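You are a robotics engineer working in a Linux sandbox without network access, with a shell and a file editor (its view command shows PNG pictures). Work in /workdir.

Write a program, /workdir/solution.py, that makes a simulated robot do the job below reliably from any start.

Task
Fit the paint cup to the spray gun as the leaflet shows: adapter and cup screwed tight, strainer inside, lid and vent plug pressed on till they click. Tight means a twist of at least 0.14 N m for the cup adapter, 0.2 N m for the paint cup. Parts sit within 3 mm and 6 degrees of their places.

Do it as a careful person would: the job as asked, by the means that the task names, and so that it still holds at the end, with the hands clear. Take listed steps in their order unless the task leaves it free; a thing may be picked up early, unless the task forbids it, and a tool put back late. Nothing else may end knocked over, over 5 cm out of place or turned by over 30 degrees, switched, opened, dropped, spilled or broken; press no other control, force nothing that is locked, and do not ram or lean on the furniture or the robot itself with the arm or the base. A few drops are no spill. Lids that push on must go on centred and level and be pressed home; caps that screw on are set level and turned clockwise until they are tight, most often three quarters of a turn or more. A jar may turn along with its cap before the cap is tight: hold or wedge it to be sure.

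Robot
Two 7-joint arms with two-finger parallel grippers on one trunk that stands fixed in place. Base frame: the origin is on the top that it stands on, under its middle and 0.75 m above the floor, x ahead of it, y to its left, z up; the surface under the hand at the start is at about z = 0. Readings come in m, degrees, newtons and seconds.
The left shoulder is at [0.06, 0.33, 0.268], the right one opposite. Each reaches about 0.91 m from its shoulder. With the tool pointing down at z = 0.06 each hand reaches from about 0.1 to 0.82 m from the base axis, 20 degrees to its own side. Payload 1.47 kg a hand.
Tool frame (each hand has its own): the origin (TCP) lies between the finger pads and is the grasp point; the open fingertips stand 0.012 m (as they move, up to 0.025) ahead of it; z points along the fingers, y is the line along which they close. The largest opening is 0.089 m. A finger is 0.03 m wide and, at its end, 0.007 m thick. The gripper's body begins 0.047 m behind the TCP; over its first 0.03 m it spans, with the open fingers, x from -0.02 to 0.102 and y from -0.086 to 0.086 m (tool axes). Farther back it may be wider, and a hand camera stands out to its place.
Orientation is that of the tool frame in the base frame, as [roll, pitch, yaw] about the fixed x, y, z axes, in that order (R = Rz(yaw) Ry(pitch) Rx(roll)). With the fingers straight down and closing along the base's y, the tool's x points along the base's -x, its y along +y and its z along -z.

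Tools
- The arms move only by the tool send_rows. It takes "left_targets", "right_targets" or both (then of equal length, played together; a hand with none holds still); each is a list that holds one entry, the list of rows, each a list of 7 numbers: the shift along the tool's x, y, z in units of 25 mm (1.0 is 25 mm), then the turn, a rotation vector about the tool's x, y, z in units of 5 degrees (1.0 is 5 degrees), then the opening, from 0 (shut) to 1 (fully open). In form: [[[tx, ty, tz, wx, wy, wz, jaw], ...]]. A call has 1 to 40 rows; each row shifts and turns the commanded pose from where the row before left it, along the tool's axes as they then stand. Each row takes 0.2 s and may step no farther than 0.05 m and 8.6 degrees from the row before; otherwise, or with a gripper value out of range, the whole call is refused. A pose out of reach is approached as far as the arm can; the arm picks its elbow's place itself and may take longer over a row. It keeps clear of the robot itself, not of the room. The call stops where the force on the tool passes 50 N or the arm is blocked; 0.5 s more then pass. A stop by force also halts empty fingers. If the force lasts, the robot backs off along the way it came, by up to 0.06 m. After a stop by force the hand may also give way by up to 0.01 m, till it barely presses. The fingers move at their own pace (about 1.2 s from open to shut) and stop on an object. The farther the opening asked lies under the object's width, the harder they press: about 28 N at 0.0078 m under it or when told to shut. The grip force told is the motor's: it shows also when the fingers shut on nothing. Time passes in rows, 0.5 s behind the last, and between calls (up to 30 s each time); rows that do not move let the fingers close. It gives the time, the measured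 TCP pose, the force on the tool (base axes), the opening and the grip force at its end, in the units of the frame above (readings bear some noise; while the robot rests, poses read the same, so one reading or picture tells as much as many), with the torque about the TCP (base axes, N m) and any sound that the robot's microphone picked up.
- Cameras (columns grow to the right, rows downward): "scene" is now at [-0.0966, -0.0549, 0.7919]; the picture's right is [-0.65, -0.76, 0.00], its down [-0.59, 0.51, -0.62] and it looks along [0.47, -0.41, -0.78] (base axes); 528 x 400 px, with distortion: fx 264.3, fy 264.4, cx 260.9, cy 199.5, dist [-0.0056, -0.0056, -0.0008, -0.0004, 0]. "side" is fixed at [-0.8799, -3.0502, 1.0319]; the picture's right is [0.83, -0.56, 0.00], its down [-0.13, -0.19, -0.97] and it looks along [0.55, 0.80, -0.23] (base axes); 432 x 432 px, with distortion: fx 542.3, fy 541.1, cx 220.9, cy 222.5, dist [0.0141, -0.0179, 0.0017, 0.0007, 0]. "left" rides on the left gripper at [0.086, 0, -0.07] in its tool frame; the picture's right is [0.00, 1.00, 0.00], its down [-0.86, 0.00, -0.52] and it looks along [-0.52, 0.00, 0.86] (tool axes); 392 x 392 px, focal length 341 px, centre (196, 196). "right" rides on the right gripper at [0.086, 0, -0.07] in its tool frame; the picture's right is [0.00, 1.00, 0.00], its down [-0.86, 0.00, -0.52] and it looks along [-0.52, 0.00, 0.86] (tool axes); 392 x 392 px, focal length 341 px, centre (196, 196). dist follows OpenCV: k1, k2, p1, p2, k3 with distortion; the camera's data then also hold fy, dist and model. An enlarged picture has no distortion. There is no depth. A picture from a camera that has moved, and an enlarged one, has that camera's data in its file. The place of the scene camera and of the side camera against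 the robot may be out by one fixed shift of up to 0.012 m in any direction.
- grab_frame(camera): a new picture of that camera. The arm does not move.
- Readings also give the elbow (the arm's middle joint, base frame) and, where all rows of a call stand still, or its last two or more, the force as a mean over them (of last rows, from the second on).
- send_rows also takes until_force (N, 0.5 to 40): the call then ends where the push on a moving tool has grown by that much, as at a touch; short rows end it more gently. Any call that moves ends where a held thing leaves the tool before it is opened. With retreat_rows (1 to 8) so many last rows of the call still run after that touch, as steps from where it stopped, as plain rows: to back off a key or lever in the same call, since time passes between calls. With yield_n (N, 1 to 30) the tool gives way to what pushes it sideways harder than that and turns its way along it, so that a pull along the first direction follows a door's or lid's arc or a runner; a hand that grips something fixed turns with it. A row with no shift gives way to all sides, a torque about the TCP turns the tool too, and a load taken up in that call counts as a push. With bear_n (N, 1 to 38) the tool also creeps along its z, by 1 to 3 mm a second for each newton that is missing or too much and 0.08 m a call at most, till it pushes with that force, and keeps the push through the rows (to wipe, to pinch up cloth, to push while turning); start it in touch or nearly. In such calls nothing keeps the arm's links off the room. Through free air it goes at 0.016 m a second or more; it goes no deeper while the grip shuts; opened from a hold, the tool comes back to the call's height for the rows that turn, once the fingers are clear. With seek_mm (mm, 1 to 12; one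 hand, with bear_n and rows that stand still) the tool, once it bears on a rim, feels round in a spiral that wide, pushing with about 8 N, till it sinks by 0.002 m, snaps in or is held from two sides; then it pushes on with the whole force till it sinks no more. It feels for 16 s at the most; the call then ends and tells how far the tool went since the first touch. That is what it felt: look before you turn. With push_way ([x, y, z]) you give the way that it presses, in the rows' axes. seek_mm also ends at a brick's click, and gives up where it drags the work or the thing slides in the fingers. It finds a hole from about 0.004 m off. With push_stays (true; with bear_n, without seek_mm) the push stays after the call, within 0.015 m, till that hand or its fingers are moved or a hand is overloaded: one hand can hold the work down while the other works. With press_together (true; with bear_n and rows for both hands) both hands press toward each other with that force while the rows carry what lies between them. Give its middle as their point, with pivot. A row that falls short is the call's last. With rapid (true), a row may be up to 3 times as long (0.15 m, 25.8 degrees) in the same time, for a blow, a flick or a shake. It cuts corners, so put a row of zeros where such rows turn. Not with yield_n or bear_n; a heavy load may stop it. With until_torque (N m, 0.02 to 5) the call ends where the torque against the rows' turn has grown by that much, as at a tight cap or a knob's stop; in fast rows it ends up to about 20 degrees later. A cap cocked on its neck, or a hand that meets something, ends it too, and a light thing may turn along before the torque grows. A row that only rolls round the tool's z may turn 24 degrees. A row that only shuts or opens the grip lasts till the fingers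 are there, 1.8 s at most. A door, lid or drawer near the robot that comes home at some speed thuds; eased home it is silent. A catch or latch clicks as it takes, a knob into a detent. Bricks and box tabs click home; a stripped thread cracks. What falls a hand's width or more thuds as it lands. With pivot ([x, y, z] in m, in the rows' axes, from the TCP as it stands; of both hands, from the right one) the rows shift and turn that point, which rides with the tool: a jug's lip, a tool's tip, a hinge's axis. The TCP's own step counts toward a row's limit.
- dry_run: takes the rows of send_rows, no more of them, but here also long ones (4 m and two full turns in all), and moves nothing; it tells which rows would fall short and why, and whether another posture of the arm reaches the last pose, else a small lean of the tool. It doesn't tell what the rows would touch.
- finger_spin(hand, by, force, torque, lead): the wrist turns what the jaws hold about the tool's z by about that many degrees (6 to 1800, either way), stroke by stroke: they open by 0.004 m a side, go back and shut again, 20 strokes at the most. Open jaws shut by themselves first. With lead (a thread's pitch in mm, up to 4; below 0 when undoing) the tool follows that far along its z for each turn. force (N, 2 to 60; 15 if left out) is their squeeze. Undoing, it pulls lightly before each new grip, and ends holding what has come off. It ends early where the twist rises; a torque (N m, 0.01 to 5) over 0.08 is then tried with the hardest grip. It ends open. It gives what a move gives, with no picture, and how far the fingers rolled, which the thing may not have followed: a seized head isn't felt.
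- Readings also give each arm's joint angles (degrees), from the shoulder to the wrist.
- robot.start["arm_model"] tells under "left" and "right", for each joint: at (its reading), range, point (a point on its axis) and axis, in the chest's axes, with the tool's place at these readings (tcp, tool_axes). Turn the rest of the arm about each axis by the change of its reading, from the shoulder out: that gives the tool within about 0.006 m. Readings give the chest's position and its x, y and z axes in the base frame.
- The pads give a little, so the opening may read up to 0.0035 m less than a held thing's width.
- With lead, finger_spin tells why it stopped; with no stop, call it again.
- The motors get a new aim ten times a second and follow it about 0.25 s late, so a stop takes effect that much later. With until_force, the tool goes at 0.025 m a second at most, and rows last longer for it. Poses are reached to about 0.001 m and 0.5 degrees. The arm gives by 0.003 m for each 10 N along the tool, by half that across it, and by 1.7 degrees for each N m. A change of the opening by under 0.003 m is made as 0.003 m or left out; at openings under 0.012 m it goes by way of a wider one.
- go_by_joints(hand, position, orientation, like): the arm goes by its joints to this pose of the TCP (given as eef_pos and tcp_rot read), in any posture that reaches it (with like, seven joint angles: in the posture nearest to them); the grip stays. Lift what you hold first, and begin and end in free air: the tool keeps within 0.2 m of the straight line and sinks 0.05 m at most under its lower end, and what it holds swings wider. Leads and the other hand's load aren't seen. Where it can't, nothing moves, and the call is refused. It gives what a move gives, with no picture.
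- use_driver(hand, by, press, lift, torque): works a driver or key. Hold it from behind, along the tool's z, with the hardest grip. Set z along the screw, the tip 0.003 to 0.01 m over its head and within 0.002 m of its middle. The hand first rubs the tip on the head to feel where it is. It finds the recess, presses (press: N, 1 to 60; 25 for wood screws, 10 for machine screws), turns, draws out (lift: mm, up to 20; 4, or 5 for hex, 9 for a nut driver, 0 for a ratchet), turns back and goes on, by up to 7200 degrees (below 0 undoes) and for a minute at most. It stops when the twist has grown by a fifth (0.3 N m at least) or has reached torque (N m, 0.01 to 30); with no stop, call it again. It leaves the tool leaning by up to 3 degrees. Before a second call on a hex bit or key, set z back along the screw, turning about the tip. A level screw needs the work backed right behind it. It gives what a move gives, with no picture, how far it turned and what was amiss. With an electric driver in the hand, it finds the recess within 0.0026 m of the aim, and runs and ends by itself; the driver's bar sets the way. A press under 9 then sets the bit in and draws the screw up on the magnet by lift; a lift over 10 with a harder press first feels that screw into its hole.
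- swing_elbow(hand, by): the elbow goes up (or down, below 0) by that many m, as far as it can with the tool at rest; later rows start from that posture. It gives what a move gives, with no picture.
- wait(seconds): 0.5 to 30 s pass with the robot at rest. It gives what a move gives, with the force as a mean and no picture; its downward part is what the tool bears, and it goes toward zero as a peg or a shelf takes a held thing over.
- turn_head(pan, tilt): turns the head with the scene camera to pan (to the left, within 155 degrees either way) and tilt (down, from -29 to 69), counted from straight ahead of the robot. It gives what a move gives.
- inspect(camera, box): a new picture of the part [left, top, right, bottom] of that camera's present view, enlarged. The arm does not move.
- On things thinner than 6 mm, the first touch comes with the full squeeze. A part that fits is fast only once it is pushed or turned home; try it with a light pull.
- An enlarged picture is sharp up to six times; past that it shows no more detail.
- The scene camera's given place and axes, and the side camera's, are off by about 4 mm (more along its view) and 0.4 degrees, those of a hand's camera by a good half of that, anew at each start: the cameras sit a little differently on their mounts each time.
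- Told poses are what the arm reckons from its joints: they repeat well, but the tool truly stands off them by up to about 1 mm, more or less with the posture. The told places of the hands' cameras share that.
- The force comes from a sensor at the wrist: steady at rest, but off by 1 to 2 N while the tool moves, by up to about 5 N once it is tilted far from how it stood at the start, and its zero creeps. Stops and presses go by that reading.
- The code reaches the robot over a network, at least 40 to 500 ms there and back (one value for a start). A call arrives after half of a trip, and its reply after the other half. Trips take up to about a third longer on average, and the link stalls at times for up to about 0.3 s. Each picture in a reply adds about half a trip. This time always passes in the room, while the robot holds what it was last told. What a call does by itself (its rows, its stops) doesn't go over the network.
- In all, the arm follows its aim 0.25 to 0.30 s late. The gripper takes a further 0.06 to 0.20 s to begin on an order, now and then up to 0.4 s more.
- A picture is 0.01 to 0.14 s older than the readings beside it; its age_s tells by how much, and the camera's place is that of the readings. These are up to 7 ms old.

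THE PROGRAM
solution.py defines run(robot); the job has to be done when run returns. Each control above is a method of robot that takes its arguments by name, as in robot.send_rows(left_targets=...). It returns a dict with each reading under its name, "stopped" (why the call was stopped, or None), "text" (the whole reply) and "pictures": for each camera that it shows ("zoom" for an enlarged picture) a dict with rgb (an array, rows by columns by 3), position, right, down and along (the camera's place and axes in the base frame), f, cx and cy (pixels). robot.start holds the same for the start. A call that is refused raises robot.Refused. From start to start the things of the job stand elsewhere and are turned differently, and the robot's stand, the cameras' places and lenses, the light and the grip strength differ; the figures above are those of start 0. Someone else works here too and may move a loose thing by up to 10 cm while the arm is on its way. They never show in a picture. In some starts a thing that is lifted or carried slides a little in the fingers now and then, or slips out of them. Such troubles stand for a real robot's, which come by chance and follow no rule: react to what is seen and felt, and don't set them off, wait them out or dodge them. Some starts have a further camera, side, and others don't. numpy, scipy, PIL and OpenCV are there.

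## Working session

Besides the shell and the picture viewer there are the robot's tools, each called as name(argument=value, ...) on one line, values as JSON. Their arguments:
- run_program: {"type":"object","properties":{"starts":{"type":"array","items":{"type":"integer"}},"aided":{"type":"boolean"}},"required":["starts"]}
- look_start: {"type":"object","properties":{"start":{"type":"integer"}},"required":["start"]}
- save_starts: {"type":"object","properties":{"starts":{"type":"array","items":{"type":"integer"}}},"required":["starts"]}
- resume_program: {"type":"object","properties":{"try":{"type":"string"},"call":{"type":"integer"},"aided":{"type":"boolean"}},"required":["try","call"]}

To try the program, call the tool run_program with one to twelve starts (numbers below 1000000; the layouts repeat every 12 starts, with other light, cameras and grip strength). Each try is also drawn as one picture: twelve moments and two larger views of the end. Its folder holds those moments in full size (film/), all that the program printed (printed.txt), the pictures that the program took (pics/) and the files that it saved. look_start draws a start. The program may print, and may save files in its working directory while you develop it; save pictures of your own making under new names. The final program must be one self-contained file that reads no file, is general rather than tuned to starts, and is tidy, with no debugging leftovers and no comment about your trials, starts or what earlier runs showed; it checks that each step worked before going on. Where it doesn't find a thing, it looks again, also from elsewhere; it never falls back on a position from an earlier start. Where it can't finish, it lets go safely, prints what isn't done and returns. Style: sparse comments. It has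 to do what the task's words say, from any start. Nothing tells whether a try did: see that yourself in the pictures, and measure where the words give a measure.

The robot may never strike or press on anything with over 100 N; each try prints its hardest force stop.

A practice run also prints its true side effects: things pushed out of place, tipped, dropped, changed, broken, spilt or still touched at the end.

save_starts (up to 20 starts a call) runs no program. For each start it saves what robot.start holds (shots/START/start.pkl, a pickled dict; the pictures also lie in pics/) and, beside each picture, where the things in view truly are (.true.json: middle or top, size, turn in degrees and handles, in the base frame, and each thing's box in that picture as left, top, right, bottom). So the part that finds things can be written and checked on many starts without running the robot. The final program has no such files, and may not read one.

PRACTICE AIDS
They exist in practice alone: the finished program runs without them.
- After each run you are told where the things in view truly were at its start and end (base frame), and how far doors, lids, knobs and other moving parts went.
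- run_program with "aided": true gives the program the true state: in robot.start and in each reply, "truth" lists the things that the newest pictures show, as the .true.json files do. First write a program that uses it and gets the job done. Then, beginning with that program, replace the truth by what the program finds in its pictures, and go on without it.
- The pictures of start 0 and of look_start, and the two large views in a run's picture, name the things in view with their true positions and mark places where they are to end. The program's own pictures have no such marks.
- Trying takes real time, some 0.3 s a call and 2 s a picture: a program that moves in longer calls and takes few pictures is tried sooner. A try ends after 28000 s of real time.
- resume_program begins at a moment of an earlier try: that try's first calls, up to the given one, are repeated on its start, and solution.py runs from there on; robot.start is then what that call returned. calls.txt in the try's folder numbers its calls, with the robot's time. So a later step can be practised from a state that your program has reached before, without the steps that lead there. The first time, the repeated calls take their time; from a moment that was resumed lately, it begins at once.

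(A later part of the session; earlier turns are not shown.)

```bash
cd /workdir && cat src/c_vision.py
```

```text
# ---------------------------------------------------------------- pictures

def camera_of(picture):
    axes = np.array([picture["right"], picture["down"], picture["along"]]).T
    return pose(picture["position"], Rotation.from_matrix(axes).as_matrix())


class View:
    """A picture with its camera, as log brightness and colour maps."""

    def __init__(self, picture, T, white=(0, 0)):
        self.T, self.eye = T, T[:3, 3]
        self.f = picture["f"]
        self.centre = np.array([picture["cx"], picture["cy"]]) - 0.5
        self.rgb = picture["rgb"]
        self.size = np.array(self.rgb.shape[1::-1])
        self.front = np.full(self.rgb.shape[:2], 9, np.float32)
        self.balance(white)

    def balance(self, white):
        log = np.log(cv2.GaussianBlur(self.rgb.astype(np.float32), (0, 0), 0.8) + 6)
        self.light = log.mean(2)
        self.a = a = log[..., 0] - log[..., 1] - np.float32(white[0])
        self.b = b = log[..., 1] - log[..., 2] - np.float32(white[1])
        grey = 1 - ramp(a + b, 0.1, 0.4)
        yellow = ramp(b - a, 0.22, 0.75)
        above = self.light - np.median(self.light)
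        self.maps = {
            RED: ramp(a - b, 0.2, 0.9), YELLOW: yellow, BLUE: ramp(-a - b, 0.15, 1.0),
            GREY: grey, DARK: -0.8 * self.light, BOARD: ramp(b - a, -0.02, 0.1) * (1 - grey) * (1 - yellow),
            SLATE: grey * ramp(-above, 0.1, 0.35), PALE: grey * ramp(above, 0.15, 0.45),
            ANY: np.dstack([self.light, 1.3 * a, 1.3 * b])}

    def project(self, points):
        local = (np.asarray(points) - self.eye) @ self.T[:3, :3]
        depth = np.maximum(local[..., 2], 1e-3)
        return self.centre + self.f * local[..., :2] / depth[..., None], depth

    def ray(self, uv):
        return unit((uv - self.centre) / self.f @ self.T[:3, :2].T + self.T[:3, 2])

    def on_level(self, uv, z):
        ray = self.ray(uv)
        return self.eye + ray * (z - self.eye[2]) / np.minimum(ray[..., 2:], -1e-3)

    def hide(self, blocks, margin=0.0):
        """Notes how far each line of sight runs before it meets one of the blocks."""
        rays = self.ray(np.dstack(np.meshgrid(*(np.arange(1.5, n, 4) for n in self.size))))
        front = np.min([block.entry(self.eye, rays, margin) for block in blocks], 0).clip(0, 9).astype(np.float32)
        front = cv2.resize(cv2.erode(front, np.ones((3, 3))), tuple(self.size), interpolation=cv2.INTER_NEAREST)
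        self.front = np.minimum(self.front, front)
        return self

    def shows(self, points):
        uv, depth = self.project(points)
        return (depth > 0.02) & (self.sample(self.front, uv) * ((uv > 1) & (uv < self.size - 2)).all(-1) > np.linalg.norm(points - self.eye, axis=-1) - 2 * MM)

    def sample(self, image, uv, border=cv2.BORDER_CONSTANT):
        grid = np.float32(uv).reshape(-1, uv.shape[-2], 2)
        values = cv2.remap(np.float32(image), grid, None, cv2.INTER_LINEAR, borderMode=border)
        return values.reshape(uv.shape[:-1] + image.shape[2:])

    def edges(self, uv, normal, keys, reach):
        """Edge strength, 0 to 1, along each outward normal from -reach to reach pixels."""
        steps = np.arange(-reach - 1, reach + 2)
        side = normal[:, ::-1] * [1, -1]
        line = uv[:, None] + steps[:, None] * normal[:, None]
        strength = np.zeros((len(uv), 2 * reach + 1))
        for key in set(keys):
            rows = keys == key
            values = sum(self.sample(self.maps[key], line[rows] + k * side[rows, None], cv2.BORDER_REPLICATE)
                         for k in (-1.5, 0, 1.5)) / 3
            drop = values[:, :-2] - values[:, 2:]
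            strength[rows] = np.linalg.norm(drop, axis=2) if key == ANY else np.maximum(drop, 0)
        return strength ** 2 / (strength ** 2 + 0.12 ** 2), strength


class Fit:
    """Pulls the outline of a model onto the edges of one or more views."""

    def __init__(self, model, views, T, spread, axes=np.eye(3), slack=0.7 * MM):
        self.models = model if isinstance(model, list) else [model] * len(views)
        self.views, self.T, self.axes = views, T, axes
        self.moved = np.zeros(6 + 2 * len(views))
        loose = [slack * (len(views) > 1) + 1e-6] * (2 * len(views))
        self.prior = np.concatenate([spread[:3], np.radians(spread[3:]), loose]) ** -2.0

    def outline(self, index):
        view = self.views[index]
        points, normals, keys, lengths = self.models[index].outline(apply(inverse(self.T), view.eye))
        points, normals = apply(self.T, points), normals @ self.T[:3, :3].T
        uv, depth = view.project(points)
        scale = view.f / depth
        uv = uv + self.moved[6 + 2 * index:8 + 2 * index] * scale[:, None]
        seen = view.shows(points) if len(uv) else np.zeros(0, bool)
        flat = normals @ view.T[:3, :2]
        stretch = scale / np.linalg.norm(flat, axis=1)
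        return [v[seen] for v in (points, normals, keys, lengths, uv, unit(flat), scale, stretch)]

    def nudge(self, change):
        self.moved[:len(change)] += change
        middle = apply(self.T, self.models[0].middle)
        spin = Rotation.from_rotvec(self.axes @ change[3:6]).as_matrix()
        self.T = pose(middle + self.axes @ change[:3] + spin @ (self.T[:3, 3] - middle), spin @ self.T[:3, :3])
        return self

    def step(self, blur):
        middle = apply(self.T, self.models[0].middle)
        rows, offsets, weights, widths = [], [], [], []
        for index, view in enumerate(self.views):
            points, normals, keys, _, uv, flat, scale, stretch = self.outline(index)
            if len(points) < 5:
                continue
            width = max(blur * scale.mean(), 1.3)
            reach = int(min(2.5 * width + 1, 60))
            strength, raw = view.edges(uv, flat, keys, reach)
            steps = np.arange(-reach, reach + 1)
            peak = (raw[:, 1:-1] >= raw[:, :-2]) & (raw[:, 1:-1] >= raw[:, 2:])
            liking = peak * (strength * np.exp(-0.5 * (steps / width) ** 2))[:, 1:-1]
            each, best = np.arange(len(uv)), liking.argmax(1) + 1
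            left, top, right = (raw[each, best + k] for k in (-1, 0, 1))
            offsets.append(steps[best] + np.clip(0.5 * (right - left) / (2 * top - left - right + 1e-6), -1, 1))
            weights.append(strength[each, best] * peak[each, best - 1])
            widths.append(np.full(len(uv), max(0.4 * width, 0.6)))
            row = np.zeros((len(uv), len(self.moved)))
            row[:, :3] = normals @ self.axes * stretch[:, None]
            row[:, 3:6] = np.cross(points - middle, normals) @ self.axes * stretch[:, None]
            row[:, 6 + 2 * index:8 + 2 * index] = flat * scale[:, None]
            rows.append(row)
        if not rows:
            return
        J, offsets, weights, widths = (np.concatenate(v) for v in (rows, offsets, weights, widths))
        change = np.zeros(len(self.moved))
        for _ in range(4):
            w = weights / (widths ** 2 + (offsets - J @ change) ** 2) / 8
            change = np.linalg.solve((J.T * w) @ J + np.diag(self.prior),
                                     (J.T * w) @ offsets - self.prior * self.moved)
        self.nudge(change)

    def refine(self, start, end=0.2 * MM, steps=9):
        for blur in np.geomspace(start, end, steps):
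            self.step(blur)
        return self

    def judge(self, blur=0.2 * MM):
        """Sets share, the part of the outline that lies on edges, and score, its length less the rest."""
        found = total = 0.0
        self.shares = []
        for index, view in enumerate(self.views):
            _, _, keys, lengths, uv, flat, scale, _ = self.outline(index)
            if len(uv) < 5:
                continue
            reach = int(max(blur * scale.mean(), 1))
            strength = view.edges(uv, flat, keys, reach)[0]
            strength = strength * np.exp(-0.5 * (np.arange(-reach, reach + 1) / (0.8 * reach + 0.5)) ** 2)
            hit = strength.max(1) @ lengths
            self.shares.append(hit / lengths.sum())
            found, total = found + hit, total + lengths.sum()
        self.share, self.score, self.length = found / (total + 1e-9), found - 0.35 * total, total
        return self

    def merit(self):
        return self.share - 0.006 * self.prior @ self.moved ** 2


def best_fit(shape, views, T, spread, axes=np.eye(3)):
    """The best of several fits that begin round about T. The spread is in mm and degrees along the axes."""
    spread = np.array(spread) * [MM, MM, MM, 1, 1, 1]
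    fits = [Fit(shape, views, T, spread, axes).refine(2.5 * MM).judge()]
    for shift in np.vstack([views[0].T[:3, :2].T, -views[0].T[:3, :2].T]) @ axes:
        change = np.append(shift * np.minimum(spread[:3], 2.5 * MM), np.zeros(3))
        fits.append(Fit(shape, views, T, spread, axes).nudge(change).refine(1.2 * MM, steps=7).judge())
    return max(fits, key=Fit.merit)


def held_fit(shape, view, T, tool):
    """The fit of a shape held between pads that face along the tool's y: as it sat, or else slid and turned."""
    def axes_along(direction):
        y = tool[:3, 1]
        x = unit(np.cross(y, direction) + 1e-3 * tool[:3, 0])
        return np.array([x, y, np.cross(x, y)]).T

    sight, falling = axes_along(apply(T, shape.middle) - view.eye), axes_along(-Z)
    fits = [Fit(shape, [view], T, [2 * MM, 0.3 * MM, 8 * MM, 0.3, 9, 0.3], falling)
            .nudge(np.append(sight[:, 0] @ falling * slide * MM, np.radians([0, tilt, 0]))).refine(1.5 * MM).judge()
            for slide in range(-15, 16, 3) for tilt in (-12, 0, 12)]
    slid, kept = max(fits, key=Fit.merit), best_fit(shape, [view], T, [0.8, 0.3, 0.25, 0.3, 1.5, 0.3], sight)
    return slid if slid.merit() > kept.merit() + 0.03 else kept
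```

```bash
cd /workdir && cat src/d_arm.py src/e_motion.py
```

```text
# ---------------------------------------------------------------- arm kinematics

class Chain:
    """An arm's joints and links, for many postures (radians) at once."""

    RADII = np.array([55, 50, 46, 46, 48, 48, 52, 50, 44, 44, 46, 48, 46, 40, 44, 42, 44, 42, 39]) * MM
    LEVERS = np.array([0.5, 0.55, 0.4, 0.45, 0.22, 0.28, 0.11])
    BEHIND, STIFF = (0.25, 0.185), 0.03
    # The robot keeps its own parts this far apart.
    BERTH = 0.016

    def __init__(self, start, side):
        model = start["arm_model"][side]
        chest = pose(start["chest position"], np.array(start["chest axes"]).T)
        self.rest, self.limits = np.radians(model["at"]), np.radians(model["range"])
        self.points = apply(chest, model["point"])
        self.axes = unit(np.array(model["axis"]) @ chest[:3, :3].T)
        self.tool = chest @ pose(model["tcp"], Rotation.from_matrix(np.array(model["tool_axes"]).T).as_matrix())
        self.cross = np.array([np.cross(np.eye(3), axis) for axis in self.axes])
        self.shoulder = self.points[0]
        foot = self.shoulder * [1, 1, 0]
        self.stand = [rod(foot, foot + 0.2 * Z, 0.047), post(65, (0, 14), *foot[:2] / MM),
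                      rod(foot + 0.02 * Z, foot + [-0.09, 0, 0.02], 0.025)]
        self.berth = [self.stand[0].grown(0.021), post(82, (0, 95), *foot[:2] / MM), self.stand[2].grown(self.BERTH)]

    def forward(self, q):
        """Tool poses, and the joints' points and axes."""
        q = np.atleast_2d(q) - self.rest
        R, t = np.tile(np.eye(3), (len(q), 1, 1)), np.zeros((len(q), 3))
        points, axes = [], []
        for i, K in enumerate(self.cross):
            points.append(R @ self.points[i] + t)
            axes.append(R @ self.axes[i])
            R = R @ (np.eye(3) + np.sin(q[:, i, None, None]) * K + (1 - np.cos(q[:, i, None, None])) * (K @ K))
            t = points[-1] - R @ self.points[i]
        T = np.tile(np.eye(4), (len(q), 1, 1))
        T[:, :3, :3], T[:, :3, 3] = R, t
        return T @ self.tool, np.stack(points, 1), np.stack(axes, 1)

    def solve(self, q, goal, rounds):
        """The postures nearest to q that reach goal, and which of them do."""
        q = np.atleast_2d(q).copy()
        for _ in range(rounds):
            T, points, axes = self.forward(q)
            spin = Rotation.from_matrix(goal[..., :3, :3] @ T[:, :3, :3].transpose(0, 2, 1)).as_rotvec()
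            miss = np.hstack([goal[..., :3, 3] - T[:, :3, 3], 0.25 * spin])
            J = np.concatenate([np.cross(axes, T[:, None, :3, 3] - points), 0.25 * axes], 2)
            step = (J @ np.linalg.solve(J.transpose(0, 2, 1) @ J + 2e-4 * np.eye(6), miss[..., None]))[..., 0]
            step *= np.minimum(1, 0.5 / (np.abs(step).max(1, keepdims=True) + 1e-9))
            q = np.clip(q + step, self.limits[:, 0] + 0.07, self.limits[:, 1] - 0.07)
        return q, np.linalg.norm(miss, axis=1) < MM

    def agility(self, q):
        """How far each posture is from a singular one."""
        T, points, axes = self.forward(q)
        J = np.concatenate([np.cross(axes, T[:, None, :3, 3] - points), 0.25 * axes], 2)
        return np.linalg.svd(J, compute_uv=False)[:, -1]

    def links(self, q):
        """Tool poses, and ball centres along the upper arm (0-6), the forearm (7-12) and the wrist (13-18)."""
        T, P, A = self.forward(q)
        upper, (a, b, c) = unit(P[:, 2] - P[:, 1]), (np.sign(self.axes[0, 2]) * A[:, k] for k in (1, 3, 5))
        fore = A[:, 4] * np.sign(((P[:, 4] - P[:, 3]) * A[:, 4]).sum(1, keepdims=True))
        shoulder, elbow, wrist, bend = P[:, 1], P[:, 3], P[:, 4], P[:, 4] - 0.25 * fore
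        balls = [shoulder + out * a + up * upper
                 for out, up in ((-0.02, 0), (0.085, 0), (0.085, 0.065), (0.045, 0.125), (0, 0.18), (0, 0.24))]
        balls += [elbow + 0.015 * b, elbow - 0.085 * b, (elbow + bend) / 2 - 0.1 * b, bend - 0.065 * b]
        balls += [wrist + out * c - back * fore for out, back in ((0, 0.245), (0, 0.185), (0, 0.13), (-0.068, 0.065),
                                                                  (-0.062, 0), (-0.005, 0), (0.045, 0))]
        balls += [T[:, :3, 3] - back * T[:, :3, 2] for back in self.BEHIND]
        return T, np.stack(balls, 1)

    def gap(self, q, blocks, balls, with_hand=True):
        """The least room at each posture: against the arm itself, and the blocks against its links or hand too."""
        T, links = self.links(q)
        hand, radii = apply_all(T, balls[0]), balls[1]
        gaps = [room(blocks, links[:, 1:], self.RADII[1:] + 4 * MM), room(self.berth, links[:, 8:], self.RADII[8:]),
                (mutual(hand, links[:, :13]) - radii[:, None] - self.RADII[:13]).min((1, 2)) - self.BERTH / 2,
                (mutual(links[:, 12:], links[:, :5]) - self.RADII[12:, None] - self.RADII[:5]).min((1, 2)) - self.BERTH]
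        return np.min(gaps + ([room(blocks + self.berth, hand, radii)] if with_hand else []), 0)

    def climb(self, q, blocks, balls, random):
        """Postures, a short step apart, that take the hand up out of a narrow place."""
        way, floor = [q], min(self.gap(q, blocks, balls)[0], 4 * MM)
        while len(way) < 30:
            steps = way[-1] + 0.022 * unit(random.normal(0, 1, (120, 7))) / self.LEVERS
            steps = np.clip(steps, self.limits[:, 0] + 0.07, self.limits[:, 1] - 0.07)
            gap, height = self.gap(steps, blocks, balls), self.forward(steps)[0][:, 2, 3]
            merit = np.minimum(height, 0.38) + 2 * np.minimum(gap, 0.04) + np.minimum(self.agility(steps), 0.05)
            best = np.argmax(merit - (gap < floor))
            if gap[best] < floor:
                break
            way.append(steps[best])
            if gap[best] > 0.03 and height[best] > 0.3:
                break
        return way

    def route(self, start, goal, blocks, balls, random):
        """A short way through free postures: a road map whose edges are checked as they are needed."""
        def free(q):
            far = np.abs(q[:, None] - anchors) @ self.LEVERS
            return self.gap(q, blocks, balls) >= np.minimum((tight + 0.08 * far).min(1), 0.02)

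        def passable(a, b):
            q = a + np.linspace(0, 1, 3 + int(np.abs(b - a) @ self.LEVERS / 0.025))[1:-1, None] * (b - a)
            return all(free(q[k::5]).all() for k in (2, 0, 4, 1, 3) if k < len(q))

        out, back = [start], [goal]
        for count, width in ((0, 0), (100, 0.3), (120, 0.35), (250, 0.6), (400, 1.0)):
            if count > 100:
                out, back = (self.climb(q, blocks, balls, random) for q in (start, goal))
            anchors = np.array([start, goal] + out[1:] + back[1:])
            tight = np.minimum(self.gap(anchors, blocks, balls), 0.02) - 3 * MM
            nodes = out[-1] + np.clip(random.uniform(-0.3, 1.3, (count + 1, 1)), 0, 1) * (back[-1] - out[-1])
            nodes += random.normal(0, width, (count + 1, 7)) * random.uniform(0.2, 1, (count + 1, 1))
            nodes = np.clip(nodes, self.limits[:, 0] + 0.1, self.limits[:, 1] - 0.1)
            nodes = np.vstack([anchors, nodes[free(nodes) & (self.agility(nodes) > self.STIFF)]])
            lengths = np.linalg.norm((nodes[:, None] - nodes) * self.LEVERS, axis=2) ** 1.3 + 0.03
            lengths[0, 1] = lengths[1, 0] = 0 if count else 0.01
            unchecked, doubt = lengths > 0, np.zeros(len(nodes))
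            for _ in range(2 * count + 1):
                weights = lengths * (1 + unchecked * (doubt[:, None] + doubt))
                before = dijkstra(weights, indices=1, return_predecessors=True)[1]
                way = [0]
                while before[way[-1]] >= 0:
                    way.append(before[way[-1]])
                if way[-1] != 1:
                    break
                for a, b in zip(way, way[1:]):
                    if unchecked[a, b] and not passable(nodes[a], nodes[b]):
                        lengths[a, b] = lengths[b, a] = 0
                        doubt[[a, b]] += 0.04
                        break
                    unchecked[a, b] = unchecked[b, a] = False
                else:
                    return list(nodes[way])
        raise Trouble("no free way for the arm")


# ---------------------------------------------------------------- one arm of the robot

class Arm:
    """Moves one arm, and looks through its hand's camera."""

    def __init__(self, robot, side):
        self.robot, self.side, self.chain = robot, side, Chain(robot.start, side)
        self.mount, self.white, self.calibrated = CAMERA, np.zeros(2), False
        self.take(robot.start)
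        self.gape, self.settled = self.opening, True
        self.part = self.hold = None
        self.clicks = 0

    def take(self, reply):
        def reading(name):
            return np.array(reply[f"{self.side}_{name}"])

        self.T = pose(reading("eef_pos"), Rotation.from_euler("xyz", reading("tcp_rot"), degrees=True).as_matrix())
        self.q, self.opening = np.radians(reading("joint angles")), float(reading("opening"))
        self.force, self.torque = reading("ft_force"), reading("torque")

    def ask(self, name, **arguments):
        try:
            return getattr(self.robot, name)(**arguments)
        except self.robot.Refused as refusal:
            raise Refusal(f"{name} was refused: {refusal}") from None

    def call(self, name, **arguments):
        reply = self.ask(name, **arguments)
        self.take(reply)
        self.settled = name == "wait"
        self.clicks += any(sound in str(reply.get("heard")) for sound in ("snap", "click"))
        if self.part and (self.opening < 2 * MM or "left the tool" in (reply["stopped"] or "")):
            self.take(self.ask("wait", seconds=1.5))
            if self.opening < 2 * MM:
                part, self.part = self.part, None
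                raise Slip(f"the {part.name} slipped out of the hand")
        return reply

    def settle(self):
        if not self.settled:
            self.call("wait", seconds=0.6)

    def send(self, rows, **options):
        jaw = float(np.clip(self.gape / WIDEST, 0, 1))
        rows = [[float(v) for v in row] + [jaw] for row in rows]
        return self.call("send_rows", **{f"{self.side}_targets": [rows]}, **options)

    def move(self, goal, step=0.02, **options):
        """Goes straight to a pose; a short way is taken in rows of about step."""
        far, spin = apart(self.T, goal)
        count = int(np.clip(np.ceil(max(far / step, spin / 6)), 1, 40))
        poses = [between(self.T, goal, k / count) for k in range(count + 1)]
        steps = [inverse(a) @ b for a, b in zip(poses, poses[1:])]
        return self.send([[*S[:3, 3] / 0.025, *Rotation.from_matrix(S[:3, :3]).as_rotvec(degrees=True) / 5]
                          for S in steps], **options)

    def reach(self, goal, within=1.5 * MM, short=0.0, **options):
        """Goes straight to a pose, and makes sure that it got there; a touch may stop it this much short."""
        for _ in range(3):
            stopped = self.move(goal, **options)["stopped"]
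            far, spin = apart(self.T, goal)
            if stopped or far < within and spin < np.degrees(within / 0.05):
                break
        if far > max(within, short if stopped else 2.5 * MM) or spin > max(2, np.degrees(within / 0.05)):
            raise Trouble(f"the {self.side} hand stopped {far / MM:.0f} mm short ({stopped})")

    def jaws(self, gape):
        self.gape = gape
        return self.send([np.zeros(6)])

    def hop(self, q):
        """Goes by the joints to a posture near by, and tells whether the robot would."""
        T = self.chain.forward(q)[0][0]
        try:
            reply = self.call("go_by_joints", hand=self.side, position=T[:3, 3].tolist(),
                              orientation=Rotation.from_matrix(T[:3, :3]).as_euler("xyz", degrees=True).tolist(),
                              like=np.degrees(q).tolist())
        except Refusal:
            return False
        if reply["stopped"] or np.abs(np.diff(self.chain.links([self.q, q])[1], axis=0)).max() > 0.08:
            raise Trouble(f"the {self.side} arm left its way ({reply['stopped']})")
        return True

    def follow(self, way):
        """Goes through postures, in hops short enough to keep to the planned way."""
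        for start, goal in zip(way, way[1:]):
            length = np.abs(goal - start) @ Chain.LEVERS
            left = length
            while left > 0.002:
                for stride in left / np.ceil(left / 0.45) * np.array([1, 0.7, 1.3, 0.4, 0.2]):
                    q = goal + (start - goal) * max(left - stride, 0) / length
                    if (stride >= left or self.chain.agility(q)[0] > Chain.STIFF or stride < 0.1) and self.hop(q):
                        break
                else:
                    raise Trouble(f"the {self.side} arm finds no way")
                left -= stride

    def blocks(self, q=None):
        """The arm's links, and then its hand."""
        (T,), (balls,) = self.chain.links(self.q if q is None else q)
        return ([Block(pose(c), (0, 0, 0), pad=r) for c, r in zip(balls, Chain.RADII)]
                + placed(sum(hand_blocks(self.opening), []), T))

    def berth(self, q=None):
        return [block.grown(Chain.BERTH - 3 * MM) for block in self.blocks(q)] + self.chain.berth

    def balls(self):
        load = apply(self.hold, self.part.skin) if self.part else np.zeros((0, 3))
        return hand_balls(self.opening, False, load)

    def picture(self, box=None):
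        self.settle()
        if box is None:
            picture = self.ask("grab_frame", camera=self.side)["pictures"][self.side]
        else:
            picture = self.ask("inspect", camera=self.side, box=[int(v) for v in box])["pictures"]["zoom"]
        # The picture tells the tool's axes more finely than the readings do.
        self.T = pose(self.T[:3, 3], camera_of(picture)[:3, :3] @ CAMERA[:3, :3].T)
        return picture

    def look(self, point=None, size=0.0):
        """A view of everything, or of a field of this size round a point."""
        box = None
        if point is not None:
            local = apply(inverse(self.T @ self.mount), point)
            scale = 341 / max(local[2], 0.01)
            half = int(np.clip(size * scale / 2, 33, 196))
            middle = np.clip(196 + local[:2] * scale, half, 392 - half).astype(int)
            box = [*middle - half, *middle + half]
        view = View(self.picture(box), self.T @ self.mount, self.white)
        fingers, body = hand_blocks(self.opening)
        return view.hide(placed(fingers + body[:2], self.T) + self.blocks()[:13] + self.chain.stand)

    def is_askew(self):
        return abs(self.hold[1, 2]) > 0.1

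    def trust_touch(self, rise):
        """Notes that the load is this much higher than it seemed, which is an error along the line of sight."""
        way = unit(apply(self.hold, self.part.shape.middle) - self.mount[:3, 3])
        way = way if abs(way @ self.T[2, :3]) > 0.5 else self.T[2, :3]
        self.hold = shifted(self.hold, way * rise / (way @ self.T[2, :3]))

    def load(self):
        return placed(self.part.blocks, self.T @ self.hold) if self.part else []

    def calibrate(self):
        """Finds where the camera truly sits on the hand, from how it sees the fingers."""
        models, views = [], []
        for gape, boxes in ((0.022, [(108, 216, 284, 392)]), (0.053, [(70, 140, 322, 392)]),
                            (WIDEST, [(0, 200, 192, 392), (200, 200, 392, 392)])):
            self.jaws(gape)
            for box in boxes:
                views.append(View(self.picture(box), CAMERA))
                models.append(finger_lines(self.opening))
        fit = Fit(models, views, np.eye(4), [2 * MM] * 3 + [0.15] * 3, slack=0).refine(4 * MM, steps=12).judge()
        if fit.share < 0.5:
            raise Trouble("the fingers are not seen clearly")
        self.mount, self.calibrated = inverse(fit.T) @ CAMERA, True
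```

```bash
cd /workdir && cat src/f_plan.py src/g_find.py
```

```text
# ---------------------------------------------------------------- planning

Visit = collections.namedtuple("Visit", "cost arm T way length q")
Grasp = collections.namedtuple("Grasp", "cost lean hold gape pick goals")
RANDOM = np.random.default_rng(1)


def hand_room(blocks, poses, balls):
    return room(blocks, apply_all(poses, balls[0]), balls[1])


def tightness(gap):
    return np.where(gap > 0.3 * MM, 1.2 * (1 - ramp(gap, 0, 3 * MM)) ** 2 + 0.3 * (1 - ramp(gap, 0, 0.012)), np.inf)


def postures(arm, poses, blocks, balls, tries, with_hand=False, origin=None):
    """Free postures that reach any of the tool poses, the best first: costs, postures and which pose."""
    origin = arm.q if origin is None else origin
    chain, which = arm.chain, np.tile(np.arange(len(poses)), tries)
    seeds = RANDOM.uniform([-2.6, -1.2, -2, 0.5, -2, -0.5, -3], [2.6, 1.2, 2, 3, 2, 2.5, 3], (len(which), 7))
    near = max(len(poses), len(which) // 5)
    seeds[:near] = origin + RANDOM.normal(0, 0.2, (near, 7))
    q, reached = chain.solve(seeds, poses[which], 30)
    q, which = q[reached], which[reached]
    if not len(q):
        return np.zeros(0), q, which
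    slack = np.minimum(q - chain.limits[:, 0], chain.limits[:, 1] - q)
    gap, agility = chain.gap(q, blocks, balls, with_hand), chain.agility(q)
    cost = ((0.25 if origin is arm.q and not arm.part else 0.7) * np.linalg.norm((q - origin) * chain.LEVERS, axis=1)
            + ((1 - ramp(slack, 0, 0.45)) ** 2).sum(1) + 0.4 * (q[:, 5] < 0)
            + 0.8 * (1 - ramp(gap, 0, 0.04)) + 1 - ramp(agility, 0.02, 0.09)
            + 0.6 * (1 - ramp(chain.forward(q)[1][:, 3, 2], 0.25, 0.5)))
    order = np.argsort(cost)
    order = order[((gap > 2 * MM) & (agility > Chain.STIFF))[order]]
    return cost[order], q[order], which[order]


def backed(T, way, length):
    """A tool pose drawn back along a way; at first the pads keep to their planes, to clear what is between them."""
    return shifted(T, way * length - T[:3, 1] * (T[:3, 1] @ way) * min(length, 0.015))


def ways_out(T):
    ways = [unit(Z - T[:3, 2]), Z] + [T[:3, :3] @ turn(Y, a) @ -Z for a in (0, -25, 25, -50, 50)]
    return [way for way in ways if way[2] > 0.3]


def plan_visit(arm, T, ways, blocks, gape, load, least=0.06, origin=None):
    """How to come to a tool pose from free space along one of the ways, or None."""
    near, lengths = blocks + arm.chain.berth, np.arange(0, 0.25, 0.01)
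    bare, laden, coarse = hand_balls(gape, True), hand_balls(gape, True, load), hand_balls(gape, False, load)
    if hand_room(near, T, bare) < 0.3 * MM:
        return None
    options = list(zip(*postures(arm, T[None], blocks, coarse, 40, origin=origin)))[:4]
    for way in ways if options else []:
        path = np.array([backed(T, way, length) for length in lengths])
        roomy = np.flatnonzero((hand_room(near, path, coarse) > 0.012) & (lengths > least - MM))
        if not len(roomy):
            continue
        path = path[:roomy[0] + 1]
        gap = min(hand_room(near, path[2], bare), hand_room(near, path[3:], laden).min())
        if gap < MM or hand_room(near, path[1], bare) < 0.3 * MM:
            continue
        for cost, q, _ in options:
            along, reached = arm.chain.solve([q] * len(path), path, 14)
            own = arm.chain.gap(along, blocks, coarse, with_hand=False).min()
            if reached.all() and own > 0 and arm.chain.agility(along).min() > 0.8 * Chain.STIFF:
                cost += 0.5 * float(tightness(gap)) + 0.8 * (1 - ramp(own, 0, 0.03)) + lengths[roomy[0]]
                return Visit(cost, arm, T, way, lengths[roomy[0]], along[-1])
    return None


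def holds(part, lean):
    """Costs and poses, in tool axes, of a part between the pads with its top leaning towards the camera."""
    tip, axes, length = tip_of(part.width), turn(Y, 180 - lean), np.ptp(part.grip)
    pitch, heights = max(2 * MM, length / 9), np.linspace(*part.grip, 13)
    across, deep = np.arange(0, 0.016 + length / 2, 1.4 * pitch), np.arange(0, 0.022 + length / 2, pitch)
    places = np.array([(x, 0, tip - depth) for x in np.union1d(across, -across)
                       for depth in np.union1d(deep, -deep) + 0.5 * MM])
    places -= axes[:, 2] * part.grip.mean()
    if lean == 0:
        places = places[np.abs(places[:, 0]) < 0.1 * MM]
    line = places[:, None] + heights[:, None] * axes[:, 2]
    inside = np.minimum(0.016 - np.abs(line[..., 0]), np.minimum(tip - line[..., 2], line[..., 2] - tip + 0.039))
    firm = ramp(inside, 0, 4 * MM + part.width / 12).mean(1) * length / min(length, 0.025)
    cost = 2.5 * (1 - ramp(firm, 0, 0.85)) ** 2 + 0.1 * (1 - ramp(inside.max(1), 0, 0.012))
    cost += 3 * np.linalg.norm(places + axes[:, 2] * part.shape.middle[2] - (tip - 0.012) * Z, axis=1)
    poses = np.array([pose(place, axes) for place in places])
    usable = (firm > 0.28) & (room(hand_blocks(part.width)[1], apply_all(poses, part.skin)) > 5 * MM)
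    return cost[usable], poses[usable]


def spun(P, spins=range(0, 360, 15)):
    """A part's pose turned about its own axis, counted from where its y is level."""
    axis = P[:3, 2]
    y = unit(np.cross(Z, axis)) if abs(axis[2]) < 0.9999 else Y - axis * axis[1]
    return np.array([pose(P[:3, 3], np.array([np.cross(y, axis), y, axis]).T @ turn(Z, spin)) for spin in spins])


@functools.lru_cache(maxsize=None)
def stroke_balls(shut, gape):
    """The wrist and the hand, finely, both shut on a part and open round it."""
    wrist = np.outer(Chain.BEHIND, -Z), Chain.RADII[-2:] + 5 * MM
    return [np.concatenate(rows) for rows in zip(hand_balls(shut, True), hand_balls(gape, True), wrist)]


class Clearance:
    """What tightness costs at many tool poses, at the least: the points nearest at one pose are tried at all."""

    def __init__(self, blocks, poses, balls):
        self.blocks, self.poses, (self.points, self.radii) = blocks, poses, balls
        self.gaps = np.where(poses[..., 2, 2] < 0.3, 0.012, -1.0)
        self.cost, self.exact = tightness(self.gaps), set()

    def sharpen(self, index):
        """Makes the cost at one pose exact, and tells whether that was still to do."""
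        if index in self.exact:
            return False
        self.exact.add(index)
        points, left = apply(self.poses[index], self.points), self.gaps > 0
        for block in self.blocks:
            gaps = block.distance(points) - self.radii
            k = gaps.argmin()
            if gaps[k] < self.gaps[index] - 1e-6:
                nearest = self.poses[left, :3] @ np.append(self.points[k], 1)
                self.gaps[left] = np.minimum(self.gaps[left], block.distance(nearest) - self.radii[k])
        self.cost[left] = tightness(self.gaps[left])
        return True


def plan_put(arm, part, hold, goals, blocks, gape, least=0.06, origin=None):
    """The best visit that brings a held part to one of the goals, or None."""
    poses = goals @ inverse(hold)
    cost = tightness(hand_room(blocks + arm.chain.berth, poses, stroke_balls(part.width, gape)))
    cost += 0.5 * (1 - ramp(hand_room(blocks, poses, hand_balls(gape, False)), -0.01, 0.03))
    cost[poses[:, 2, 2] > 0.3] = np.inf
    best = None
    for k in np.argsort(cost + RANDOM.uniform(0, 0.05, len(cost))):
        if cost[k] + 0.6 >= (best.cost if best else np.inf):
            break
        visit = plan_visit(arm, poses[k], [Z], blocks, gape, apply(hold, part.skin), least, origin)
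        if visit and (not best or visit.cost + cost[k] < best.cost):
            best = visit._replace(cost=visit.cost + cost[k])
    return best


def plan_vantage(arm, T, q, ring, blocks):
    """A posture near the tool pose T, turned alike, whose camera sees the ring past the hand's load; or None."""
    side, eye = T[:3, 1], CAMERA[:3, 3]
    shifts = np.array([up * Z + ahead * np.cross(side, Z) + aside * side for up in (0, 0.015, 0.035, 0.06)
                       for ahead in np.linspace(-0.14, 0.14, 15) for aside in (0, -0.04, 0.04)])
    rays = unit(apply(inverse(T), ring - shifts[:, None]) - eye)
    screens = hand_blocks(arm.opening)[0] + placed(arm.part.blocks, arm.hold)
    seen = rays @ CAMERA[:3, :3]
    shown = ((np.min([block.entry(eye, rays, 2 * MM) for block in screens], 0) > 1)
             & (np.abs(seen[..., :2]).max(-1) < 0.5 * seen[..., 2]) & (rays @ T[2, :3] < -0.42)).mean(1)
    order = np.argsort(np.linalg.norm(shifts, axis=1) - 0.1 * shown)
    for shift in shifts[order[shown[order] > 0.45][:10]]:
        path = np.array([shifted(T, shift * share) for share in np.linspace(0, 1, 8)])
        along, reached = arm.chain.solve([q] * len(path), path, 16)
        if (reached.all() and arm.chain.agility(along).min() > Chain.STIFF
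                and (arm.chain.gap(along, blocks, arm.balls()) > np.linspace(-0.006, 0.008, 8)).all()):
            return along[-1]
    return None


def grips(part, P, goals, blocks, leans):
    """Yields (cost, lean, spin, hold, tool pose) for a part at P, the cheapest first, one for each lean and spin."""
    spins = np.arange(0, 360, 10)
    table = [(cost + leans[lean], lean, hold) for lean in leans for cost, hold in zip(*holds(part, lean))]
    cost, lean, hold = (np.array(column) for column in zip(*table))
    tools = np.linalg.inv(hold)
    pick = Clearance(blocks, spun(P, spins)[:, None] @ tools, stroke_balls(part.width, part.width + 0.007))
    put = Clearance(blocks, goals[:, None] @ tools, stroke_balls(part.width, part.width + 0.01))
    cost = cost + 0.5 * np.arccos(np.clip(-pick.poses[..., 2, 2], -1, 1)) ** 2
    while True:
        total = cost + pick.cost + put.cost.min(0)
        s, h = np.unravel_index(total.argmin(), total.shape)
        if np.isinf(total[s, h]):
            return
        if not (pick.sharpen((s, h)) or put.sharpen((put.cost[:, h].argmin(), h))):
            yield total[s, h] - put.cost[:, h].min(), lean[h], spins[s], hold[h], pick.poses[s, h]
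            cost[s, lean == lean[h]] = np.inf


def plan_grasp(part, P, goals, blocks, obstacles, leans, is_seated, penalty):
    """The cheapest way to take a part at P to one of the goals, or None. Obstacles are given for each arm."""
    best, puts = None, collections.defaultdict(lambda: 0.7)
    for count, (floor, lean, spin, hold, T) in enumerate(grips(part, P, goals, blocks, leans)):
        if count > 250 or best and (floor + 1.7 > best.cost or count > 60):
            break
        wide = min(part.width + 0.014, WIDEST)
        gape = wide if hand_room(blocks, T, hand_balls(wide, True)) > 2 * MM else part.width + 0.007
        ways = [Z] if is_seated else ways_out(T)
        for arm, near in obstacles.items():
            cost = floor + penalty(arm, lean, spin) + 0.2 * (gape < wide)
            limit = best.cost if best else np.inf
            if cost + 0.7 + puts[arm, lean] >= limit:
                continue
            pick = plan_visit(arm, T, ways, near, gape, apply(hold, part.skin))
            if pick and cost + pick.cost + puts[arm, lean] < limit:
                put = plan_put(arm, part, hold, goals, near, part.width + 0.01, origin=pick.q)
                puts[arm, lean] = put.cost - 0.3 if put else np.inf
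                if put and cost + pick.cost + put.cost < limit:
                    best = Grasp(cost + pick.cost + put.cost, (lean, spin), hold, gape, pick, goals)
    return best


def any_grip(part, P, blocks, choice):
    """The cost, tool pose, way out and gape of a grip from any side.

    The choice is three angles of the tool, two shifts of the pads in mm, and two angles of the way.
    """
    axes = Rotation.from_euler("ZXY", choice[:3], degrees=True).as_matrix() @ DOWN
    centre = apply(P, part.grip.mean() * Z)
    points = (apply(P, part.shape.rings[:, :3]) - centre) @ axes
    low, high = points[:, 1].min(), points[:, 1].max()
    gape, tip = np.ceil((high - low) / MM + 5) * MM, tip_of(high - low)
    origin = np.array([choice[3] * MM, (low + high) / 2, choice[4] * MM - tip])
    touches = np.array([points[np.abs(points[:, 1] - end) < 0.7 * MM].mean(0) for end in (low, high)]) - origin
    T, way = pose(centre + axes @ origin, axes), axes @ turn(X, choice[5]) @ turn(Y, choice[6]) @ -Z
    balls, radii = stroke_balls(part.width, min(gape, WIDEST))
    path = np.array([backed(T, way, length) for length in (0.015, 0.04, 0.07, 0.11, 0.16)])
    behind = radii > MM
    gaps = [0.015 - np.abs(touches[:, 0]).max(), tip - 0.5 * MM - touches[:, 2].max(), WIDEST + MM - gape,
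            2 * hand_room(blocks, T, (balls[~behind], radii[~behind])) - MM, 0.05 * (way[2] - 0.3),
            hand_room(blocks, T, (balls[behind], radii[behind])) / 2,
            *(hand_room(blocks, path, (balls[::-5], radii[::-5])) - [2 * MM, 3 * MM, 4 * MM, 6 * MM, 0.012]) / 2]
    return np.exp(-np.array(gaps) / (1.5 * MM)).sum(), T, way, gape


def plan_rescue(part, P, goals, blocks, obstacles, penalty):
    """A way to get a part out of a tight place with any grip at all, or None."""
    def slimmed(some):
        return [block.grown(-1.5 * MM) if block.T[2, 3] > 0.04 else block for block in some]

    blocks, P, grasps = slimmed(blocks), spun(P, [0])[0], []
    limit = np.array([360, 20, 65, 14, 12, 30, 60])
    choices = sorted(RANDOM.uniform(-1, 1, (300, 7)) * [180, 5, 60, 10, 1, 5, 20] + [0, 0, 0, 0, 4, 0, 0],
                     key=lambda choice: any_grip(part, P, blocks, choice)[0])
    for choice in choices[:20]:
        best = any_grip(part, P, blocks, choice)
        for size in np.geomspace(1.5, 0.25, 250):
            change = size * RANDOM.normal(0, [8, 4, 8, 4, 1.5, 6, 12]) * (RANDOM.random(7) < 0.5)
            other = np.clip(choice + change, -limit, limit)
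            found = any_grip(part, P, blocks, other)
            if found[0] < best[0]:
                choice, best = other, found
        cost, T, way, gape = best
        hold, lean = inverse(T) @ P, (choice[2], choice[0])
        for arm, near in obstacles.items() if cost < 4 else ():
            pick = plan_visit(arm, T, [way] + ways_out(T), slimmed(near), gape, apply(hold, part.skin))
            if pick and plan_put(arm, part, hold, goals, near, gape):
                grasps.append(Grasp(2 * cost + pick.cost + penalty(arm, *lean), lean, hold, gape, pick, goals))
        if len(grasps) > 3:
            break
    return min(grasps, key=lambda grasp: grasp.cost, default=None)


# ---------------------------------------------------------------- finding things in pictures

TABLE_TINT, BOARD_TINT = np.array([0.27, 0.25]), np.array([0.16, 0.28])
PITCH = 2.5 * MM


def grid(middle, half):
    steps = np.arange(-round(half / PITCH), round(half / PITCH) + 1) * PITCH
    return np.dstack(np.meshgrid(middle[0] + steps, middle[1] + steps, middle[2:], indexing="ij"))


def tint(views, points):
    """The median colour that the views show at these points."""
    colours = np.vstack([view.sample(view.maps[ANY], view.project(points)[0])[view.shows(points)] for view in views])
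    return np.median(colours[:, 1:], 0) / 1.3 if len(colours) > 50 else None


def mosaic(views, key, points):
    """How much of a colour the views show, on average, at each point of a level grid."""
    shown = np.array([view.shows(points) for view in views])
    values = np.array([view.sample(view.maps[key], view.project(points)[0]) for view in views])
    return np.float32((shown * values).sum(0) / np.maximum(shown.sum(0), 1))


def matches(views, middle, half, layers, yaws=(0,), count=1):
    """The best (score, pose) for a pattern of layers (colour, block, rim), each at its block's height."""
    points, scores = grid(middle, half), 0
    for key, block, rim in layers:
        image = mosaic(views, key, points + block.T[2, 3] * Z)
        patch = grid(block.T[2, 3] * Z, np.linalg.norm(np.abs(block.T[:2, 3]) + block.half[:2]) + rim)
        stencils = [(far < 0, (far > 3 * MM) & (far < rim)) for far in (block.distance(patch @ turn(Z, yaw))
                                                                        for yaw in yaws)]
        scores += np.array([cv2.filter2D(image, -1, np.float32(a / a.sum() - b / b.sum()),
                                         borderType=cv2.BORDER_CONSTANT) for a, b in stencils]) / len(layers)
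    best, which, found = scores.max(0), scores.argmax(0), []
    for _ in range(count):
        peak = np.unravel_index(best.argmax(), best.shape)
        found.append((best[peak], pose(points[peak], turn(Z, yaws[which[peak]]))))
        best[np.linalg.norm(points - points[peak], axis=2) < 0.03 + layers[0][1].half[0]] = -1
    return found


def find_board(views, middle):
    """The board's pose, or None."""
    score, T = matches(views, middle, 0.45, [(BOARD, box((-155, 155), (-90, 90), (-1, 1)), 0.03)], range(0, 180, 4))[0]
    fits = [Fit(BOARD_LINES, views, T @ pose(axes=turn(Z, yaw)), [0.01, 0.01, 1e-4, 0.01, 0.01, 3], slack=MM)
            .refine(5 * MM, MM).judge(MM) for yaw in (0, 180)]
    best = max(fits, key=lambda fit: fit.score)
    return best.T if score > 0.3 and best.share > 0.35 else None


def find_gun(views, middle):
    """The pose of the gun's inlet, or None."""
    layers = [(SLATE, box((-47, 87), (-50, 50), (-157, -155)), 0.02), (BLUE, box((-45, -28), (-16, 16), (-20, -18)), 0.012),
              (BLUE, box((75, 87), (-6, 6), (-11, -9)), 0.012)]
    score, T = matches(views, middle * [1, 1, 0] + (BOARD_TOP + INLET_HEIGHT) * Z, 0.35, layers, range(0, 360, 4))[0]
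    fit = Fit(GUN_LINES, views, T, [0.01, 0.01, 1e-4, 0.01, 0.01, 3], slack=MM).refine(4 * MM, MM).judge(MM)
    return fit.T if score > 0.3 and fit.share > 0.3 else None


def spots(views, part, middle, half):
    """Places, the likeliest first, where the part's colour shows in about its size."""
    radius = part.width / 2 / MM
    height = 14 if part is LID else radius + 6
    found = matches(views, middle + height * MM * Z, half,
                    [(part.colour, post(radius, (-1, 1)), (radius / 2 + 12) * MM)], count=5)
    return [(score, T[:3, 3]) for score, T in found if score > 0.12]


def lowered(part, P, supports):
    """The pose at which the part rests on the supports."""
    for _ in range(3):
        P = shifted(P, -Z * room(supports, apply(P, part.shape.rings[::3, :3])))
    return P


def colouring(part, P, views):
    """How well the part's colour shows where it should."""
    ring = [0.4 * part.width * heading(a) + z * Z for a in range(0, 360, 45)
            for z in part.grip.mean() + np.ptp(part.grip) * np.array([-0.35, 0, 0.35])]
    return np.mean([view.sample(view.maps[part.paint], view.project(apply(P, ring))[0]) for view in views])


def filling(part, P, view, offsets):
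    """How well the part's colour fills its outline, for each shift of its pose."""
    steps = np.linspace(-0.6, 0.6, 25) * np.hypot(part.shape.height, part.width)
    points = apply(P, part.grip.mean() * Z) + np.array(list(itertools.product(steps, steps))) @ view.T[:3, :2].T
    colours = part.shape.cast(apply(inverse(P), view.eye), unit(points - view.eye) @ P[:3, :3])[1]
    inside = colours >= 0 if part.paint == GREY else colours == part.paint
    points = points + offsets[:, None]
    values = (view.sample(view.maps[part.paint], view.project(points)[0]) - 0.5) * view.shows(points)
    return values @ inside / (inside.sum() + 1)


def identify(part, views, spot, supports):
    """The best fit of the part near a spot, however it lies."""
    fits, offsets = [], grid(np.zeros(3), 0.015 + part.width / 6).reshape(-1, 3)
    for tilt, yaw in [(0, 0), (180, 0)] + list(itertools.product((60, 90), range(0, 360, 30))):
        axes = turn(Z, yaw) @ turn(Y, tilt)
        P = lowered(part, pose(spot + 0.05 * Z - axes[:, 2] * part.grip.mean(), axes), supports)
        liking = sum(filling(part, P, view, offsets) for view in views) - 2 * np.linalg.norm(offsets, axis=1)
        fit = Fit(part.shape, views, shifted(P, offsets[liking.argmax()]), [4 * MM] * 2 + [2 * MM] + [10] * 3)
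        fits.append(fit.refine(MM + part.width / 12, 0.6 * MM, 5).judge(0.5 * MM))
    fits.sort(key=lambda fit: -fit.score)
    return max((fit.refine(MM).judge() for fit in fits[:4]), key=lambda fit: fit.score)
```

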